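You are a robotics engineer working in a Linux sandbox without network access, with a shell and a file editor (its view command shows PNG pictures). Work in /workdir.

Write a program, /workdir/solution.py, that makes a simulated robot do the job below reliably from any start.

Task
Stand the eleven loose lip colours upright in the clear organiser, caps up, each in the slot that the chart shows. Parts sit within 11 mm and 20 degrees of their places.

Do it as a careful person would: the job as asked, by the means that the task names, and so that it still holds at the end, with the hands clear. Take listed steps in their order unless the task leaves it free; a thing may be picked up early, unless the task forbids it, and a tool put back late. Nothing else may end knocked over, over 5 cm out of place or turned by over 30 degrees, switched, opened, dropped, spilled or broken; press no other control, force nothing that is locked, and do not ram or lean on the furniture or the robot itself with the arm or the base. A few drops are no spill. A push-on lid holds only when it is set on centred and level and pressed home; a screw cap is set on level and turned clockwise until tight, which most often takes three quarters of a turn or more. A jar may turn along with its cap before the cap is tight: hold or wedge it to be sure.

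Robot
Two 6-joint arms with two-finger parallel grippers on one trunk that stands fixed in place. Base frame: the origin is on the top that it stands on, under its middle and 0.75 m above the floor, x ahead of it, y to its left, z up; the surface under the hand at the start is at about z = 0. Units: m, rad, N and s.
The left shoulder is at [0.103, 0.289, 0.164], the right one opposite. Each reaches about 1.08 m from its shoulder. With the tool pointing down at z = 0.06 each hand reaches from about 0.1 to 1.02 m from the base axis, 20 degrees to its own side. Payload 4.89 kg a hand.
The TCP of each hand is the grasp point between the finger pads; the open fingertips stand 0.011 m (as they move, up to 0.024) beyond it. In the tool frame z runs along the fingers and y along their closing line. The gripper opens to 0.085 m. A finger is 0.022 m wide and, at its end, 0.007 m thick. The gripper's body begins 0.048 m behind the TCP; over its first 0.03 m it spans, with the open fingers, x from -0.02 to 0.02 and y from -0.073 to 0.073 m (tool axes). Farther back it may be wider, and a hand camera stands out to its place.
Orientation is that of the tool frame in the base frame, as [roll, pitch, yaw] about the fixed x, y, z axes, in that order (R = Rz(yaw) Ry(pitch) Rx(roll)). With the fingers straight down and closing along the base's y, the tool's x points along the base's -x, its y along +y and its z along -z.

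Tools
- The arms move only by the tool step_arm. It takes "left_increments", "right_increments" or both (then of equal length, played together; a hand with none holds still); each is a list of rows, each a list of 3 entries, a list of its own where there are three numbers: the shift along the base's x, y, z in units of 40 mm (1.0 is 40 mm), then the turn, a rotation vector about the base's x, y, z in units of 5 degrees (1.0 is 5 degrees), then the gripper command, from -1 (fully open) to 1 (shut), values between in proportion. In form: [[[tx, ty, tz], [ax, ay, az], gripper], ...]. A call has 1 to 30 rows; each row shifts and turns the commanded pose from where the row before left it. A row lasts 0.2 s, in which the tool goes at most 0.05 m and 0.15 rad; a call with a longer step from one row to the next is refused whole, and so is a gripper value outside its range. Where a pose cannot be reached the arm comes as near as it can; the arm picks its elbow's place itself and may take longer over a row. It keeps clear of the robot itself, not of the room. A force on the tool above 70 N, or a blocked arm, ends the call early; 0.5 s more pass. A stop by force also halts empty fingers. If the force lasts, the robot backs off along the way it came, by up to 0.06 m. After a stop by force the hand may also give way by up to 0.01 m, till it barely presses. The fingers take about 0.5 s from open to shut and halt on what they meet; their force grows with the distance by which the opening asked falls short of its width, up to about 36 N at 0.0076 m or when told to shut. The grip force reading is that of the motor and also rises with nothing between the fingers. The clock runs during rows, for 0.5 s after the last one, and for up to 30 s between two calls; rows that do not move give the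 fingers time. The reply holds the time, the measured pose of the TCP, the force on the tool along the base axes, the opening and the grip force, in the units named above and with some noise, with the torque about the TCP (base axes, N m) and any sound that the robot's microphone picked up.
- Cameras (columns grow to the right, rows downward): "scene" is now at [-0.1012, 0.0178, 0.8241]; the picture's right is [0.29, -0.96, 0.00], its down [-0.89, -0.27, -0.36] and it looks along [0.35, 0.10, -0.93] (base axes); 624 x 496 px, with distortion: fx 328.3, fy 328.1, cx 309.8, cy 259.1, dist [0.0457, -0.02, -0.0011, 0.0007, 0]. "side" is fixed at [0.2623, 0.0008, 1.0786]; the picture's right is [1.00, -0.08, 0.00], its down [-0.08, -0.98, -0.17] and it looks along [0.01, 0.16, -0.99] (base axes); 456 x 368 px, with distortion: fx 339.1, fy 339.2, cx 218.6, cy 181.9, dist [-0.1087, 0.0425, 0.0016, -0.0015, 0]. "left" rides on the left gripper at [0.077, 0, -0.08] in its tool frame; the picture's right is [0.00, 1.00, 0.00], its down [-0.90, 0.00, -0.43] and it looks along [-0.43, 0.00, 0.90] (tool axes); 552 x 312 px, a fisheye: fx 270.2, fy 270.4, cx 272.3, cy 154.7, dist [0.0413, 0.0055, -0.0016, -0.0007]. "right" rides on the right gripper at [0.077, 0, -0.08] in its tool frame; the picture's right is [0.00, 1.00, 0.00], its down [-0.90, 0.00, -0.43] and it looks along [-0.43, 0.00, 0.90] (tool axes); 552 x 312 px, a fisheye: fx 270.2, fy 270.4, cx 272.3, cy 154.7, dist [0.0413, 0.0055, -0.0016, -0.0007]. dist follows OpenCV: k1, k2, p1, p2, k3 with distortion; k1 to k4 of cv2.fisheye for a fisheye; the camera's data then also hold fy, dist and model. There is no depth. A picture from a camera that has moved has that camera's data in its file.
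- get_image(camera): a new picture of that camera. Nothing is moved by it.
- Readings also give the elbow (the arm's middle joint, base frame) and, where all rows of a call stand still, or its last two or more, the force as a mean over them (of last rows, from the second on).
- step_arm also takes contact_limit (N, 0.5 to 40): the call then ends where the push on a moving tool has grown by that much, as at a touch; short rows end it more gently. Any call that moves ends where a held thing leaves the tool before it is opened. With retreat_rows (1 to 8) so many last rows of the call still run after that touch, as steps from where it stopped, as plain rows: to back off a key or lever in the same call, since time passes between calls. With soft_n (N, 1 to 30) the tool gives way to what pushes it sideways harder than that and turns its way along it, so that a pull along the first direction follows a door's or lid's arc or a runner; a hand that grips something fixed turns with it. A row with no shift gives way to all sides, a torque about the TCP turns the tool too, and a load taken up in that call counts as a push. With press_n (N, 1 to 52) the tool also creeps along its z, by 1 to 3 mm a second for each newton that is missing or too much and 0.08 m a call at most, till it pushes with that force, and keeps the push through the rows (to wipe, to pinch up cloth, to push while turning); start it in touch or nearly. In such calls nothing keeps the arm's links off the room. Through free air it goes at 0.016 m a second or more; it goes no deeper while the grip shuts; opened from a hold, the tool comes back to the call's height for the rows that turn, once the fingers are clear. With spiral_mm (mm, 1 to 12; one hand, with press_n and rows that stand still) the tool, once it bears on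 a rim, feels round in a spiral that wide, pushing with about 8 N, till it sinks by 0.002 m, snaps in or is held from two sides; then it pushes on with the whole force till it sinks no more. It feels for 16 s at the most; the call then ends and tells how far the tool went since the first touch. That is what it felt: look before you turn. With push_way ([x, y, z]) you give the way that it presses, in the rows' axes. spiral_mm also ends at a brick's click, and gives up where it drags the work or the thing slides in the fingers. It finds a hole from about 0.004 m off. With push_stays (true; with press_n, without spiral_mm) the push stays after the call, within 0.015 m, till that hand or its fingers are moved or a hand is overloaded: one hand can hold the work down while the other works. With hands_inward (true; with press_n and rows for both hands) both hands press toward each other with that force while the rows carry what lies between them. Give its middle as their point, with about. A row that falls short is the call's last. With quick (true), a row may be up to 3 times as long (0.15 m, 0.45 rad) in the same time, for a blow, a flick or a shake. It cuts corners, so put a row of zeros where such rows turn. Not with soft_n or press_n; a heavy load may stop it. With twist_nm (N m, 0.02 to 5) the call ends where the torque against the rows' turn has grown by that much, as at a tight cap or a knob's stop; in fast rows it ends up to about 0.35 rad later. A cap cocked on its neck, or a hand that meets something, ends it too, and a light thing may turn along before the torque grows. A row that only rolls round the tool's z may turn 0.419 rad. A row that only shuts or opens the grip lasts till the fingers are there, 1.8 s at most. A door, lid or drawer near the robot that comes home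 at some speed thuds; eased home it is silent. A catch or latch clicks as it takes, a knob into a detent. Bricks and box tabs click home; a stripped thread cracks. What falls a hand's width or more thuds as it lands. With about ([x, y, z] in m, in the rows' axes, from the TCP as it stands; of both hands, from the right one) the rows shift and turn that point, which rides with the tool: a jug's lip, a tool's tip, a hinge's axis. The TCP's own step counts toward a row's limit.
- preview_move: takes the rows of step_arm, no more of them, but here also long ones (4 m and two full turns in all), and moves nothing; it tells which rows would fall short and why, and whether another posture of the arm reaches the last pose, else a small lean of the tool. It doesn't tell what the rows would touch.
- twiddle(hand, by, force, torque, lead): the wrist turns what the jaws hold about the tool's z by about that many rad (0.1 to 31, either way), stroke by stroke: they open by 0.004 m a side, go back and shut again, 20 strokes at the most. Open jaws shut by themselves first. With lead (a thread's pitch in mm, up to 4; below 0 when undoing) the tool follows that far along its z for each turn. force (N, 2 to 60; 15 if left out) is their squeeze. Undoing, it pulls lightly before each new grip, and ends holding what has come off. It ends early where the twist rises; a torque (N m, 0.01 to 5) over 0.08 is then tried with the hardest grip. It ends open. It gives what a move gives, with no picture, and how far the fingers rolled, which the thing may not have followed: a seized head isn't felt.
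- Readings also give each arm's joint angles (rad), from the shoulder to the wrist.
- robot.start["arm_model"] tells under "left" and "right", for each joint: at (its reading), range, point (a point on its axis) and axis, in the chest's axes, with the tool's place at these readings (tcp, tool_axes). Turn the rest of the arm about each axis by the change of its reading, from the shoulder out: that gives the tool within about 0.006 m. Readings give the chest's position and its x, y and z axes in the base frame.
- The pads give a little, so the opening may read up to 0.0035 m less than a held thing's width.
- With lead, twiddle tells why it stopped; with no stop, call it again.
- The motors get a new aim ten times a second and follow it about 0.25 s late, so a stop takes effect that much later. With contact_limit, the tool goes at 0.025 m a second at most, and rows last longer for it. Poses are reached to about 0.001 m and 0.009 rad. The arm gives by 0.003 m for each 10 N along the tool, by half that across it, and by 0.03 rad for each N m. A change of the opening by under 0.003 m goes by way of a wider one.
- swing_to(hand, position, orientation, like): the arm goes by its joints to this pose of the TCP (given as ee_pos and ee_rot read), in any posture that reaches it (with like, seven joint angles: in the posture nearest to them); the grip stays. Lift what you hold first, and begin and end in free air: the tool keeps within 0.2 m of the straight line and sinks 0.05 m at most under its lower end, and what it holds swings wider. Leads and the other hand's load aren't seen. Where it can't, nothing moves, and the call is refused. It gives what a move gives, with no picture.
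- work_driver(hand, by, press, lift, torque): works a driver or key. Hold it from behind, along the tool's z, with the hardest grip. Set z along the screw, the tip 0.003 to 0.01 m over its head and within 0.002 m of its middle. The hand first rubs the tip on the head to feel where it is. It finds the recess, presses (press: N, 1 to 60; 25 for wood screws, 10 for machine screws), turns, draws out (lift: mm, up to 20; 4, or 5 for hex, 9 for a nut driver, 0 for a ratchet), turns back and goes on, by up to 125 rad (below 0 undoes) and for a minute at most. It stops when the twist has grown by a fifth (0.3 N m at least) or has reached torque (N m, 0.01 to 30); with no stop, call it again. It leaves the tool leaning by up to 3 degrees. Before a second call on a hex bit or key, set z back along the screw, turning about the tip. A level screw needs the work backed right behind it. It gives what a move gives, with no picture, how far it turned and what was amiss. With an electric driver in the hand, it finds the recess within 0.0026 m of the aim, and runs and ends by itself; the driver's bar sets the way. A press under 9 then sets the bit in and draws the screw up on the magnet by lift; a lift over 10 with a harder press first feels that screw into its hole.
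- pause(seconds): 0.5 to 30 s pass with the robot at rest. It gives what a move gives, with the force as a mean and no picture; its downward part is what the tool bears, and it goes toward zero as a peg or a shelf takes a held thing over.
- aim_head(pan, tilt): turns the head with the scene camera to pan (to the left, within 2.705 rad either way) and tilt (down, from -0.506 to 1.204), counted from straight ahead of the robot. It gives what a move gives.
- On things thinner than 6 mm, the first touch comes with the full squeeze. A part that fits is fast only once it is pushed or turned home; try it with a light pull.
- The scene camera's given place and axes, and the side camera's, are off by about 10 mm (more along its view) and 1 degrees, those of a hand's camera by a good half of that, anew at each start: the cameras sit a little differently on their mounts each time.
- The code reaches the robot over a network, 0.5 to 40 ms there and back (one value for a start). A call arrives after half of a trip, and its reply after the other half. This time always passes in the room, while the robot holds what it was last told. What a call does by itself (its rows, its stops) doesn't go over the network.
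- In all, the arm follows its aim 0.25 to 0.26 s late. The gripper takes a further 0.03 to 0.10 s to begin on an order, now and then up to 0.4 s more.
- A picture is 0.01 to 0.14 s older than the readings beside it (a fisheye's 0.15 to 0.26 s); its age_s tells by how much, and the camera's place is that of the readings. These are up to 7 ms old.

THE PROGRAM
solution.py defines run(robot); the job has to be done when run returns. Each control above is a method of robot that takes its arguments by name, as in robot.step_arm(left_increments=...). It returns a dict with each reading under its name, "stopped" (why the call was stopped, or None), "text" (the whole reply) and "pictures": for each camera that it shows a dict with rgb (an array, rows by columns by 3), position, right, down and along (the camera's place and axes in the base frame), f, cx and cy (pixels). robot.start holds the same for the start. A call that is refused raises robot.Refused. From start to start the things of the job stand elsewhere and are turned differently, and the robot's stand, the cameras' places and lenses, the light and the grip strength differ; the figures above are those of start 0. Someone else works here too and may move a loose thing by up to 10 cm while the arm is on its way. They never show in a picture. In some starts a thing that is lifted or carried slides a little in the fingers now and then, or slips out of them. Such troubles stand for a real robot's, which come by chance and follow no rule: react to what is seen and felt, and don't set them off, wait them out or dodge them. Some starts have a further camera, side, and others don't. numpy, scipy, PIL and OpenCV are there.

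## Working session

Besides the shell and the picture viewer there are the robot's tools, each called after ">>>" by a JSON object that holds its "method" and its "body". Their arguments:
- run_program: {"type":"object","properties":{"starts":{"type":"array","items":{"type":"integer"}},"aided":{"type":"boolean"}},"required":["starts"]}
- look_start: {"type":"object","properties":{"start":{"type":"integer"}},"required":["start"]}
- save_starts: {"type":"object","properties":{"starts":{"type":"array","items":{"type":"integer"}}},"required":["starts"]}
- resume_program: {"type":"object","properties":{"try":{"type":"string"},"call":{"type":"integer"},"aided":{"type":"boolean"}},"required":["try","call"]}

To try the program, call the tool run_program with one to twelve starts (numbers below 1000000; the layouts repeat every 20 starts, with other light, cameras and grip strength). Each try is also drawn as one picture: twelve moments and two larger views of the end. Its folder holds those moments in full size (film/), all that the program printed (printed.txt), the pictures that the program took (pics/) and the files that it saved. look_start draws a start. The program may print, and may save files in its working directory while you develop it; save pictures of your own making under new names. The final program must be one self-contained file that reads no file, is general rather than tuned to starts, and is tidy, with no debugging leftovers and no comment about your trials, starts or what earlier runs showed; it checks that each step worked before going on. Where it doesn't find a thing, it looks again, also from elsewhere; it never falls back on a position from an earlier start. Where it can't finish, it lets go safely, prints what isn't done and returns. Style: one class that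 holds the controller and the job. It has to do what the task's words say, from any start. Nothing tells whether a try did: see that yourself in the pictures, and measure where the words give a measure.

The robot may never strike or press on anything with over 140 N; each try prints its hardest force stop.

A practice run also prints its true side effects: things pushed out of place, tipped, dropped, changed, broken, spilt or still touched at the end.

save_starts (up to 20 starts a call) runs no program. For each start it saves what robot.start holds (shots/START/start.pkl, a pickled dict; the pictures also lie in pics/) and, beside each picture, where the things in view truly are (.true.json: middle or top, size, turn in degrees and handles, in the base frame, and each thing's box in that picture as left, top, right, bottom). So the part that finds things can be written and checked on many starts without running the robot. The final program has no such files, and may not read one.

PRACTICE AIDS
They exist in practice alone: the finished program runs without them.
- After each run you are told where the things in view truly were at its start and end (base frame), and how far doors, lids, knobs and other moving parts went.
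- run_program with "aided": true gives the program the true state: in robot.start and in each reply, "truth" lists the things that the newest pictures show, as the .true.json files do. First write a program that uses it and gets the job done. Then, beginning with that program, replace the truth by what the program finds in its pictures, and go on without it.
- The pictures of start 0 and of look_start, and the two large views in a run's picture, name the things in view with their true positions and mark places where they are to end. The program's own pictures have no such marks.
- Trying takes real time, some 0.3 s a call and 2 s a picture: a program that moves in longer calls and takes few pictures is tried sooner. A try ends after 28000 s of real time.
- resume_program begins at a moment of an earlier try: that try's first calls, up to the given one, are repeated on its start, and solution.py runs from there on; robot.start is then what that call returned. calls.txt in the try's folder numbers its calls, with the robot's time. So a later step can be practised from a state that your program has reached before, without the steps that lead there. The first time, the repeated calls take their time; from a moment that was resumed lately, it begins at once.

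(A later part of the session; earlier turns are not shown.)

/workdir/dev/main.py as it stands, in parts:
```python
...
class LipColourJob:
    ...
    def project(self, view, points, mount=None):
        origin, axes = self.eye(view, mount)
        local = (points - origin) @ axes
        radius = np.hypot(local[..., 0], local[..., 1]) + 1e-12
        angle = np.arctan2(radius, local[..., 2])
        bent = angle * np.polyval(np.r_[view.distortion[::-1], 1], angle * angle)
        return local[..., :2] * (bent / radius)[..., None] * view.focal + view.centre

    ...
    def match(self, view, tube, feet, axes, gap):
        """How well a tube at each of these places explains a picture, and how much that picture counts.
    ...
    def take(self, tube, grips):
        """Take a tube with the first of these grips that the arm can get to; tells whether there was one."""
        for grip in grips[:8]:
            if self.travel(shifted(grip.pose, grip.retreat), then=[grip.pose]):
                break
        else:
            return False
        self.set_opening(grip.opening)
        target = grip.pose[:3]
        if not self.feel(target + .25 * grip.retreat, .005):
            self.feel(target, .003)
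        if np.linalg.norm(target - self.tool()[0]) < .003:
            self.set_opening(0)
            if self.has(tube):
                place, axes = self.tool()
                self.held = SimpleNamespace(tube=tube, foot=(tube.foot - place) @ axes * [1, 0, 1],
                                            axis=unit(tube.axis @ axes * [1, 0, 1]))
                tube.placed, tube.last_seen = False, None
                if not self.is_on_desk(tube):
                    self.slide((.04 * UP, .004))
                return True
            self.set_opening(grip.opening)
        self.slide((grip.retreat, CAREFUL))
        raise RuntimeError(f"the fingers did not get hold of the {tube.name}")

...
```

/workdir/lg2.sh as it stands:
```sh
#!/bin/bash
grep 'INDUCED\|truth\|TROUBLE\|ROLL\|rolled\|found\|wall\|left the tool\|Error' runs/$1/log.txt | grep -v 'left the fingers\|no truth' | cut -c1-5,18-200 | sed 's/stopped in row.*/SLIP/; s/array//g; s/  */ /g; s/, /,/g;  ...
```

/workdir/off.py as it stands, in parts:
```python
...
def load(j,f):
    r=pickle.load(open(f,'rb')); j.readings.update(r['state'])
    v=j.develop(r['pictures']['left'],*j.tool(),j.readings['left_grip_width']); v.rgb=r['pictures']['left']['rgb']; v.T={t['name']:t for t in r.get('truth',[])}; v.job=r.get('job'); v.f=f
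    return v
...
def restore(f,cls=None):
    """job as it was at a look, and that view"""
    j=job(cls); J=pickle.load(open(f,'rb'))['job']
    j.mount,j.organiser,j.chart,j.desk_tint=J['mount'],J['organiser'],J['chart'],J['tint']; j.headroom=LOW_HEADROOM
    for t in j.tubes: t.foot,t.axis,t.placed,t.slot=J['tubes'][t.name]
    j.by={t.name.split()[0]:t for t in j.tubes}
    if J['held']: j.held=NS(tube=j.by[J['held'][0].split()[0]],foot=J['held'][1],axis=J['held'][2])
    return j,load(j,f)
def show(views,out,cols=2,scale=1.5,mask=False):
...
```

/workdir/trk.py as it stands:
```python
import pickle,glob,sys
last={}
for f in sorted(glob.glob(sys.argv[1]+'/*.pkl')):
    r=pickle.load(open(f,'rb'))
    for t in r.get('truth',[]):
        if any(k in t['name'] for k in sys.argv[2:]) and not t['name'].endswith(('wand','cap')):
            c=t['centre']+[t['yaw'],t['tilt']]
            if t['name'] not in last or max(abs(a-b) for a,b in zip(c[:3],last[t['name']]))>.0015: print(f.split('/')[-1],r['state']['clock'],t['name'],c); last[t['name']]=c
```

```bash
cd /workdir; for n in 14 15 17 18; do echo == $n; ./lg2.sh 022_start$n | grep -v 'found.*err foot \[-\?\. -\?\. ' | sed 's/slot off.*//' | cut -c1-110; done
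```

```text
== 14
 121 INDUCED black 4 5
 147 truth black False  [-.003 .065 .025] [.86 .01 .52] 
 171 TROUBLE have no room at the black
 195 TROUBLE have no room at the black
 308 INDUCED pale pink 4 8
 334 truth pale pink True  [.013 .04 .003] [. . 1.] 
 363 INDUCED grey 2 5
 389 truth grey False  [.012 -.039 .003] [. . 1.] 
 464 INDUCED cherry 1 5
 490 truth cherry False  [-.017 -.038 .] [. . 1.] 
 583 wall .09499999999999999
 583 INDUCED nude 0 0
 609 truth nude False  [-.037 .024 .006] [. -1. -.] 
 717 truth black False  [-.057 .066 .009] [.94 -.07 .34] 
 717 truth yellow False  [.017 .015 .003] [-.26 -.16 .95] 
 717 truth coral False  [.043 .046 .011] [-.36 -.4 .84] 
 764 TROUBLE the coral is not where it was
 788 truth coral False  [.044 .046 .011] [-.39 -.39 .84] 
 788 found coral (([.33 ,-.12 ,.011]),([-.39,-.39,.84])) err foot [31.9 15.6 .] top [-57.9 -28.2 .]
 812 TROUBLE have no room at the coral
 820 TROUBLE the yellow is not where it was
 844 found yellow (([.303,-.15 ,.003]),([-.26,-.16,.95])) err foot [16.6 5.1 .] top [-31. -9.5 .]
 875 TROUBLE there is no way to the slot of the yellow
 905 truth coral False  [.045 .046 .012] [-.43 -.4 .81] 
 st33,-.1527,.122] [.5,.0,.4] SLIP
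 937 truth coral False  [.044 .047 .012] [-.42 -.42 .81] 
 937 found coral (([.33 ,-.119,.012]),([-.42,-.42,.81])) err foot [34.2 18.2 .] top [-62. -33. .]
 946 TROUBLE there is no way to the slot of the yellow
 984 TROUBLE did not get hold of the coral
 994 TROUBLE there is no way to the slot of the yellow
1024 truth coral False  [.047 .044 .012] [-.45 -.37 .81] 
1032 TROUBLE did not get hold of the coral
1042 TROUBLE there is no way to the slot of the yellow
1066 truth coral False  [.046 .045 .012] [-.43 -.4 .81] 
== 15
 50 INDUCED red and white 16 17
 76 truth red and white False  [-.01 -.085 .01] [-.6 .8 -.] 
 224 INDUCED black 4 5
 250 truth black False  [-.003 .067 .025] [.78 -.38 .5] 
 st83,.1376,.0897] [.6,-1.1,-.3] SLIP
 307 found black (([.366,.12 ,.01]),([-.06,1. ,.])) err foot [-1.7 1.7 -.5] top [.2 1.8 -.5]
 442 INDUCED pale pink 1 4
 468 truth pale pink False  [-.018 .04 .] [. . 1.] 
 662 INDUCED nude 5 5
 688 truth nude True  [.038 .066 .008] [. . 1.] 
 717 INDUCED lilac 1 4
 743 truth lilac False  [.04 -.09 .] [. . 1.] 
== 17
 57 INDUCED red and white 0 8
 83 truth red and white True  [.014 -.065 .003] [. . 1.] 
 114 INDUCED rose 0 8
 140 truth rose True  [.038 -.013 .008] [. . 1.] 
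 146 TROUBLE the left arm did not get where it was sent
 169 INDUCED black 3 8
 171 found black None missing; true [.261 -.05 .034] [. . 1.]
 200 INDUCED mauve 2 5
 226 truth black True  [.011 .064 .003] [. . 1.] 
 226 truth mauve False  [.012 .013 .004] [. . 1.] 
 300 INDUCED coral 3 4
 326 truth coral False  [.031 .04 .028] [.33 . .95] 
 326 found coral (([.317,-.075,.028]),([.33,. ,.95])) err foot [-1.9 -6.3 .] top [3.5 11.4 -.]
 350 TROUBLE have no room at the coral
 374 TROUBLE have no room at the coral
 444 INDUCED yellow 4 4
 470 truth yellow True  [.012 .011 .004] [.11 .16 .98] 
 470 found yellow (([.298,-.105,.004]),([.11,.16,.98])) err foot [2.4 -5.2 .] top [-4.5 9.7 .]
 541 INDUCED pale pink 0 5
 571 found pale pink (([.235,-.079,.009]),([-.03,-1. ,.])) err foot [.8 6.6 .] top [-3. -99.4 .]
 575 ROLL pale pink [.236 -.079 .009] [-.02 -1. .]
 583 rolled [.22 -.078 .009] [.21,-.117,.06,-1.008,-.115]
 587 ROLL pale pink [.227 -.08 .009] [-.02 -1. .]
 594 rolled [.211 -.08 .009] [.2,-.122,.06,-1.409,-.115]
 646 wall .075
 646 INDUCED lilac 0 0
 672 truth yellow True  [.012 .01 .003] [.1 .14 .98] 
 672 truth lilac False  [-.037 .012 .009] [.1 -.99 -.] 
 672 truth coral False  [.03 .04 .029] [.34 . .94] 
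 676 ROLL lilac [.256 -.176 .009] [-.09 1. .]
 681 rolled [.256 -.176 .009] [.259,-.13,.061,5.133,-.0]
 685 ROLL lilac [.255 -.176 .009] [-.07 1. .]
 690 rolled [.255 -.176 .009] [.257,-.127,.06,4.388,-.229]
 694 ROLL lilac [.255 -.177 .009] [-.09 1. .]
 699 rolled [.255 -.177 .009] [.255,-.13,.06,5.305,-.0]
 703 ROLL lilac [.255 -.176 .009] [-.09 1. .]
 708 rolled [.255 -.176 .009] [.26,-.128,.062,4.961,-.286]
 712 ROLL lilac [.256 -.176 .009] [-.1 .99 .]
 720 rolled [.24 -.178 .009] [.226,-.132,.059,5.878,.115]
 732 TROUBLE did not get hold of the lilac
 740 ROLL lilac [.253 -.154 .009] [.24 .97 .]
 747 rolled [.237 -.15 .009] [.234,-.083,.056,-13.728,12.089]
 771 truth lilac False  [-.028 .035 .009] [-.26 -.97 -.] 
 778 TROUBLE did not get hold of the lilac
 802 TROUBLE have no room at the coral
 814 TROUBLE did not get hold of the lilac
 838 TROUBLE have no room at the coral
 906 truth lilac False  [-.027 .059 .009] [-.16 -.99 -.] 
 906 ROLL lilac [.259 -.056 .009] [-.16 -.99 -.]
 911 rolled [.259 -.056 .009] [.258,-.104,.062,-8.858,.344]
 915 ROLL lilac [.248 -.129 .009] [.13 .99 .]
 920 rolled [.248 -.129 .009] [.258,-.104,.058,-7.311,-.229]
 951 rolled [.243 -.054 .009] [.227,-.1,.059,-9.087,.115]
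 965 INDUCED lilac 0 5
 991 truth lilac False  [.039 -.105 .] [. . 1.] 
== 18
 53 INDUCED red and white 4 4
 79 truth red and white True  [.014 -.064 .003] [. . 1.] 
 193 INDUCED coral 9 23
 199 found coral (([.324,-.107,.007]),([-.98,.21,.])) err foot [-.7 -2.4 -1.] top [-.1 .9 -1.]
 223 truth coral False  [-.011 .01 .007] [-.98 .17 -.] 
 223 ROLL coral [.325 -.105 .007] [-.98 .17 -.]
 224 TROUBLE have no room at the coral
 253 INDUCED pale pink 2 5
 279 truth pale pink False  [-.01 -.015 .009] [-.72 -.69 -.] 
 363 INDUCED yellow 16 18
 393 found yellow (([.238,-.005,.011]),([.99,.13,.])) err foot [-.9 .7 .] top [-.6 -1.6 .]
 397 ROLL yellow [.237 -.005 .011] [.99 .12 .]
 404 rolled [.235 .011 .011] [.277,.024,.064,-83.113,-.229]
 408 ROLL yellow [.235 .012 .011] [.99 .13 .]
 415 rolled [.233 .028 .011] [.274,.044,.064,-82.769,.229]
 419 TROUBLE the yellow is not where it was
 479 found yellow None missing; true [.294 .035 .011] [-.99 -.16 -.]
 539 found yellow None missing; true [.236 .026 .011] [.99 .14 .]
 548 TROUBLE did not get hold of the grey
 557 TROUBLE did not get hold of the grey
 566 TROUBLE did not get hold of the grey
 597 rolled [.324 -.109 .007] [.292,-.123,.055,8.019,12.089]
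 621 truth coral False  [-.011 .004 .007] [-.98 .17 -.] 
 667 wall .08499999999999999
 667 INDUCED nude 0 0
 693 truth nude False  [.1 .091 .006] [-1. .02 -.] 
 726 TROUBLE did not get hold of the nude
 750 truth nude False  [.112 .086 .006] [-.99 .12 -.] 
 750 ROLL nude [.448 -.029 .006] [-.99 .12 -.]
 757 rolled [.45 -.013 .006] [.348,.019,.053,-96.921,11.803]
 781 truth nude False  [.029 .11 .006] [.99 -.1 -.] 
 781 ROLL nude [.365 -.005 .006] [.99 -.1 -.]
 789 rolled [.367 .011 .006] [.406,.035,.049,-95.718,21.887]
 824 INDUCED nude 2 8
 850 truth nude True  [.039 .066 .008] [. . 1.] 
 854 ROLL yellow [.233 .027 .011] [.99 .12 .]
 861 rolled [.235 .011 .011] [.277,.007,.064,96.807,-.0]
 865 ROLL yellow [.233 .013 .011] [.99 .16 .]
 872 rolled [.235 -.002 .011] [.277,-.005,.064,98.869,-.115]
 964 INDUCED cherry 0 17
 970 found cherry (([.311,-.074,.008]),([-1. ,.04,.])) err foot [.3 -.1 -.5] top [.3 .4 -.5]
1020 wall .09499999999999999
1020 INDUCED lilac 0 0
1046 truth lilac False  [-.017 -.047 .009] [.03 1. .] 
1070 ROLL lilac [.319 -.162 .009] [.03 1. .]
1076 rolled [.319 -.162 .009] [.316,-.115,.06,-1.925,12.204]
1106 rolled [.319 -.162 .009] [.317,-.114,.06,-1.81,11.918]
1130 truth lilac False  [-.017 -.046 .009] [.03 1. .] 
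1130 ROLL lilac [.319 -.161 .009] [.03 1. .]
1136 rolled [.319 -.161 .009] [.317,-.114,.059,-1.925,12.089]
1160 truth lilac False  [-.017 -.045 .009] [.03 1. .] 
1160 ROLL lilac [.319 -.16 .009] [.03 1. .]
1167 rolled [.303 -.159 .009] [.285,-.11,.056,-1.581,12.089]
1171 ROLL lilac [.304 -.158 .009] [.01 1. .]
1178 rolled [.288 -.158 .009] [.279,-.109,.059,-.206,-.115]
```

```bash
cd /workdir; for d in runs/022_*; do grep -v 'preview\| look \|no route' $d/log.txt | grep -B5 'TROUBLE the fingers did not get' | grep 'inspect\|stop\|TROUBLE' | sed 's/stopped in row.*//; s/array//g; s/  */ /g; s/, /,/g; s/ gloss//; s/0\./\./g; s/\[ /[/g; s/the fingers did not get hold of the//' | cut -c1-140 | sed "s/^/${d:14} /" | awk '/TROUBLE/{print a" | "b" | "$2; a="";b=""} /inspect/{$3="";$4="";a=$0} /stop/{b=$4" "$5}'; done
```

```text
0 477   inspect pale pink (([.292,-.013,.009]),([-.99,-.17,. ])) err foot [6.4 11.5 . ] top [-97. -17.4 . ] |  | 485
10 405   inspect pale pink (([.263,-.185,.009]),([-.93,.36,. ])) err foot [-.9 -.8 . ] top [-.3 .8 . ] |  | 413
10 786   inspect grey (([.33 ,-.131,.031]),([.02,-.97,-.24])) err foot [. . .] top [-. . .] |  | 794
10 818   inspect grey (([.33 ,-.131,.031]),([.02,-.97,-.24])) err foot [. . .] top [-. . .] |  | 826
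10 844   inspect red and white lipstick (([.349,.064,.01 ]),([.27,.96,. ])) err foot [2.5 .5 -1. ] top [-14.6 7.7 -1. ] |  | 851
 | [.2885,-.1244,.0447] [-.5,1.0,.5] | 958
 |  | 1066
10 1074   inspect red and white lipstick (([.349,.061,.01 ]),([.29,.96,. ])) err foot [3. -1.7 -1. ] top [-12.7 5.1 -1. ] |  | 1081
10 1171   inspect grey (([.328,-.133,.031]),([.02,-.97,-.24])) err foot [. . .] top [-. . .] |  | 1179
 |  | 1283
10 1287   inspect red and white lipstick (([.344,.062,.01 ]),([.41,.91,. ])) err foot [-2.2 -.8 -1. ] top [-8.6 2.5 -1. ] |  | 1294
13 603   inspect grey (([.257,-.183,.008]),([1. ,.03,. ])) err foot [. . -.5] top [-. -. -.5] |  | 611
 | [.2265,-.1661,.0422] [.3,-.2,1.0] | 837
 | [.2265,-.1658,.0423] [.5,.4,.6] | 846
 | [.2273,-.1653,.0422] [-.7,.6,.7] | 855
 | [.2279,-.1662,.0422] [-.2,-.1,.2] | 864
13 951   inspect grey (([.256,-.183,.008]),([1. ,.03,. ])) err foot [. . -.5] top [-. -. -.5] |  | 959
13 983   inspect grey (([.255,-.183,.008]),([1. ,.07,. ])) err foot [. . -.5] top [-. -. -.5] |  | 991
14 976   inspect coral (([.33 ,-.119,.012]),([-.42,-.42,.81])) err foot [34.2 18.2 . ] top [-62. -33. .] |  | 984
14 1024   inspect coral (([.333,-.121,.012]),([-.45,-.37,.81])) err foot [35.6 16.7 . ] top [-64.5 -3.3 . ] |  | 1032
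17 724   inspect lilac (([.241,-.176,.009]),([-.13,.99,. ])) err foot [7.5 -72.3 1. ] top [-11.6 116.6 1. ] |  | 732
17 771   inspect lilac (([.258,-.08 ,.009]),([-.26,-.97,-. ])) err foot [. . 1.] top [. . 1.] |  | 778
 |  | 802
17 806   inspect lilac (([.241,-.15 ,.009]),([.23,.97,. ])) err foot [-17.7 -7.1 1. ] top [29.1 114. 1. ] |  | 814
 | [.3025,.057,.0473] [.4,.3,.2] | 548
 | [.3013,.0558,.0475] [.7,.0,.7] | 557
 | [.3009,.0549,.0475] [.7,-.2,.8] | 566
18 717   inspect nude (([.436,-.024,.006]),([-1. ,.02,-. ])) err foot [. . -.5] top [. -. -.5] |  | 726
```

```bash
cd /workdir && sed -n '/^ 40[0-9] /,/^ 42[0-9] /p' runs/022_start10/log.txt | cut -c1-200 | head -20; sed -n '/^40[5-9]\|^41[0-3]/p' runs/022_start10/calls.txt | cut -c1-250; python trk.py runs/022_start10 blush | cut -c1-120; python trk.py runs/022_start13 blush | head -5;  python trk.py runs/022_start10 'red and'; cat > t.py <<'E'
from off import *
def near(d,call):
    import re
    best=None
    for l in open(d+'/log.txt'):
        m=re.match(r' *(\d+) .* look (\d+)',l)
        if m and int(m[1])<=call: best=int(m[2])
    return glob.glob(f'{d}/{best:03d}_*')[0]
if __name__=='__main__':
    L=[(10,405),(10,844),(13,837),(18,548),(17,724),(0,477)]
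    vs=[]
    for n,c in L:
        f=near(f'runs/022_start{n}',c); j,v=restore(f); v.label=f[9:]; vs.append(v)
        v.marks=[(j.project(v,t.foot+np.linspace(0,t.length,12)[:,None]*t.axis),(0,255,0)) for t in j.tubes if t.foot is not None and not t.placed]
    show(vs,'tmp/a.png',3,1.0)
E
python t.py; cp t.py near.py
```

```text
 401  588.2 1140 look 65 insert [0.329, -0.074, 0.145, -30.114, 44.805]
 401  588.2 1140   placed mauve gloss err foot [ 1.9  1.2 -0.5] top [ 1.9  1.2 -0.5]
 405  593.4 1148 look 66 close_views [0.245, -0.155, 0.109, 6.394, 0.286]
 405  593.4 1151 inspect pale pink gloss (array([ 0.263, -0.185,  0.009]), array([-0.93,  0.36,  0.  ])) err foot [-0.9 -0.8  0. ] top [-0.3  0.8  0. ]
 405  593.4 1151 take pale pink gloss 0
 405  593.4 1151   took False [0.245, -0.155, 0.109, 6.394, 0.286] w 0.0297
 405  593.4 1153 take pale pink gloss 22
 413  604.4 1163 TROUBLE the fingers did not get hold of the pale pink gloss
 417  608.8 1173 look 67 close_views [0.272, -0.187, 0.096, -21.52, -19.882]
 421  614.8 1185 look 68 close_views [0.251, -0.18, 0.11, -3.701, 19.882]
405 593.4 s get_image
406 595.7 s preview_move
407 597.8 s step_arm
408 599.0 s step_arm
409 600.4 s step_arm
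410 601.5 s step_arm
411 602.4 s step_arm
412 603.3 s step_arm
413 604.4 s step_arm
001_x_take_stock.pkl 16.5 blush pink lip gloss [0.239, -0.154, 0.009, -84.0, 90]
032_red_close_views.pkl 321.5 blush pink lip gloss [0.236, -0.174, 0.009, -110.0, 90]
067_pale_close_views.pkl 608.8 blush pink lip gloss [0.278, -0.179, 0.009, -92.0, 90]
069_search_search.pkl 630.1 blush pink lip gloss [0.277, -0.102, 0.009, 50.0, 90]
071_pale_close_views.pkl 659.7 blush pink lip gloss [0.312, 0.168, 0.009, 157.0, 90]
072_pale_insert.pkl 670.7 blush pink lip gloss [0.308, -0.076, 0.067, 45.0, 2]
073_rev06_review.pkl 677.4 blush pink lip gloss [0.325, -0.075, 0.03, 45.0, 0]
148_pale_insert.pkl 1160.7 blush pink lip gloss [0.309, -0.075, 0.065, 75.0, 0]
149_pale_insert.pkl 1173.4 blush pink lip gloss [0.349, -0.076, 0.033, 75.0, 0]
001_x_take_stock.pkl 15.6 blush pink lip gloss [0.23, -0.207, 0.009, -98.0, 90]
038_pale_close_views.pkl 269.0 blush pink lip gloss [0.389, 0.066, 0.009, -179.0, 90]
039_pale_insert.pkl 281.1 blush pink lip gloss [0.307, -0.129, 0.067, 139.0, 1]
040_rev04_review.pkl 288.4 blush pink lip gloss [0.325, -0.127, 0.03, 142.0, 0]
052_pale_insert.pkl 337.5 blush pink lip gloss [0.31, -0.127, 0.064, 176.0, 1]
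001_x_take_stock.pkl 16.5 red and white lipstick [0.408, 0.26, 0.015, -170.0, 0]
012_rev01_review.pkl 122.7 red and white lipstick [0.296, -0.134, 0.011, -21.0, 90]
024_red_close_views.pkl 180.7 red and white lipstick [0.281, -0.129, 0.011, -21.0, 90]
025_red_close_views.pkl 201.0 red and white lipstick [0.266, -0.125, 0.011, 159.0, 90]
026_red_close_views.pkl 220.6 red and white lipstick [0.25, -0.12, 0.011, 159.0, 90]Traceback (most recent call last):
  File "/workdir/trk.py", line 7, in <module>
    c=t['centre']+[t['yaw'],t['tilt']]
                   ~^^^^^^^
KeyError: 'yaw'
```

View /workdir/tmp/a.png

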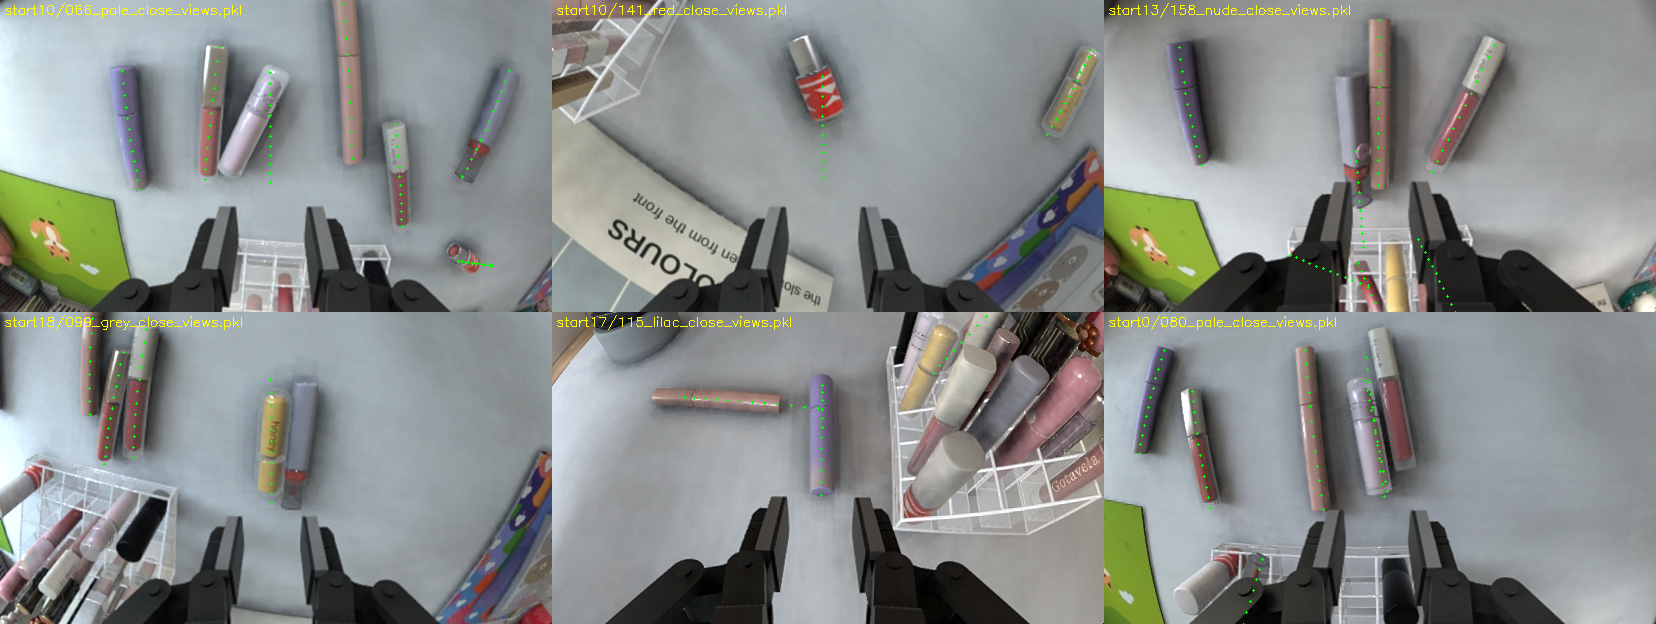

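```bash
cd /workdir && cat > t2.py <<'E'
import pickle,glob,numpy as np
last=None
for f in sorted(glob.glob('runs/022_start10/0[1-4]*.pkl')):
    r=pickle.load(open(f,'rb')); T={t['name']:t for t in r['truth']}
    a,b=T.get('red and white lipstick'),T.get('red and white lipstick cap')
    o=(a and (a['centre'],a.get('yaw'),a['tilt']),b and (b['centre'],b['tilt']))
    if o!=last: print(f[17:],r['state']['clock'],o, a and b and round(np.linalg.norm(np.subtract(a['centre'],b['centre'])),4))
    last=o
E
python t2.py; grep -v 'preview\| look ' runs/022_start10/log.txt | sed -n '/^ 141 /,/^ 215 /p' | cut -c1-190 | head -30
```

```text
010_red_close_views.pkl 102.0 (([0.408, 0.26, 0.015], -170.0, 0), ([0.408, 0.26, 0.052], 0)) 0.037
012_rev01_review.pkl 122.7 (([0.296, -0.134, 0.011], -21.0, 90), None) None
015_rev01_review.pkl 133.3 (([0.296, -0.134, 0.011], -21.0, 90), ([0.309, -0.1, 0.011], 90)) 0.0364
016_rev01_review.pkl 136.7 (([0.296, -0.134, 0.011], -21.0, 90), None) None
021_rev02_review.pkl 154.4 (([0.296, -0.134, 0.011], -21.0, 90), ([0.309, -0.1, 0.011], 90)) 0.0364
022_rev02_review.pkl 157.8 (([0.296, -0.134, 0.011], -21.0, 90), None) None
024_red_close_views.pkl 180.7 (([0.281, -0.129, 0.011], -21.0, 90), None) None
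025_red_close_views.pkl 201.0 (([0.266, -0.125, 0.011], 159.0, 90), None) None
026_red_close_views.pkl 220.6 (([0.25, -0.12, 0.011], 159.0, 90), ([0.265, -0.081, 0.011], 90)) 0.0418
027_red_close_views.pkl 250.0 (([0.264, -0.127, 0.011], 158.0, 90), ([0.279, -0.088, 0.011], 90)) 0.0418
028_search_search.pkl 269.2 (([0.263, -0.126, 0.011], 155.0, 90), None) None
029_red_close_views.pkl 277.5 (([0.263, -0.126, 0.011], 155.0, 90), ([0.28, -0.089, 0.011], 90)) 0.0407
032_red_close_views.pkl 321.5 (([0.387, 0.052, 0.011], -180.0, 90), ([0.387, 0.093, 0.011], 90)) 0.041
033_red_insert.pkl 339.6 (([0.361, 0.075, 0.011], 152.0, 90), ([0.308, -0.18, 0.09], 1)) 0.2722
034_red_insert.pkl 354.7 (([0.361, 0.075, 0.011], 152.0, 90), ([0.351, -0.181, 0.024], 0)) 0.2565
035_rose_close_views.pkl 360.8 (([0.361, 0.075, 0.011], 152.0, 90), None) None
036_rose_close_views.pkl 388.2 (([0.354, 0.076, 0.011], 150.0, 90), None) None
 141  243.4  553   rolled [ 0.256 -0.138  0.01 ] [0.279, -0.108, 0.062, -204.694, -0.0]
 145  250.0  565 inspect red and white lipstick (array([ 0.256, -0.138,  0.01 ]), array([0.45, 0.9 , 0.  ])) err foot [-2.8  3.2 -1. ] top [ 2.4  0.8 -1. ]
 145  250.0  565 take red and white lipstick 0
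 145  250.0  565   took False [0.25, -0.15, 0.1, -114.568, -19.767] w 0.0323
 145  250.0  568 take red and white lipstick 15
 151  258.6  579   took True [0.278, -0.093, 0.028, -116.115, -19.996] w 0.0211
 152  258.6  586 INDUCED red and white lipstick 0 14
 154  263.1  588 TROUBLE the red and white lipstick left the fingers
 154  263.1  589 search ['red and white lipstick']
 158  269.2  602   found red and white lipstick (array([ 0.258, -0.14 ,  0.01 ]), array([0.39, 0.92, 0.  ])) err foot [ 1.6 -0.5 -1. ] top [-1.1  0.7 -1. ]
 170  290.0  646 inspect red and white lipstick (array([ 0.259, -0.14 ,  0.01 ]), array([0.38, 0.93, 0.  ])) err foot [ 2.6 -0.2 -1. ] top [-0.7  1.3 -1. ]
 170  290.0  646 take red and white lipstick 0
 170  290.0  646   took False [0.249, -0.15, 0.097, -117.719, -19.767] w 0.0325
 170  290.0  648 take red and white lipstick 25
 176  298.7  658   took True [0.278, -0.094, 0.028, -111.99, -20.111] w 0.0213
   stop 180 [0.3867, 0.0881, 0.028] [-0.2, 0.5, 0.4] stopped in row 5 (left hand): the force on the tool changed by as much as was asked; the commanded pose now li []
 182  311.4  684   laid [0.386, 0.088, 0.058, -90.332, -20.34]
 187  321.5  703 inspect red and white lipstick (array([0.386, 0.036, 0.01 ]), array([-0.08,  1.  ,  0.  ])) err foot [-1.  -1.2 -1. ] top [-7.  -1.4 -1. ]
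 187  321.5  703 take red and white lipstick 1
 192  328.2  711   took True [0.38, 0.111, 0.028, 94.973, -45.092] w 0.0213
 198  339.6  735   hold before err foot [ -55.1 -270.2   23.3] top [ -40.1 -198.7   96.3]
 198  339.6  735   hold after None err foot [ -55.1 -270.2   23.3] top [ -40.1 -198.7   96.3]
 207  350.6  751   lowered [0.333, -0.175, 0.068, -20.202, 44.805] foot off [  0.1  -0.4 -10.9] axis [0.002 0.    1.   ] F [-0.2, -1.0, -0.1]
 211  354.7  758   placed red and white lipstick err foot [ -12.  -270.4   -8. ] top [  -9.2 -197.5   65. ]
 215  360.8  773 inspect rose gloss (array([0.263, 0.166, 0.006]), array([-0.99,  0.13,  0.  ])) err foot [-0.5 -0.9 -0.5] top [-0.3  1.  -0.5]
```

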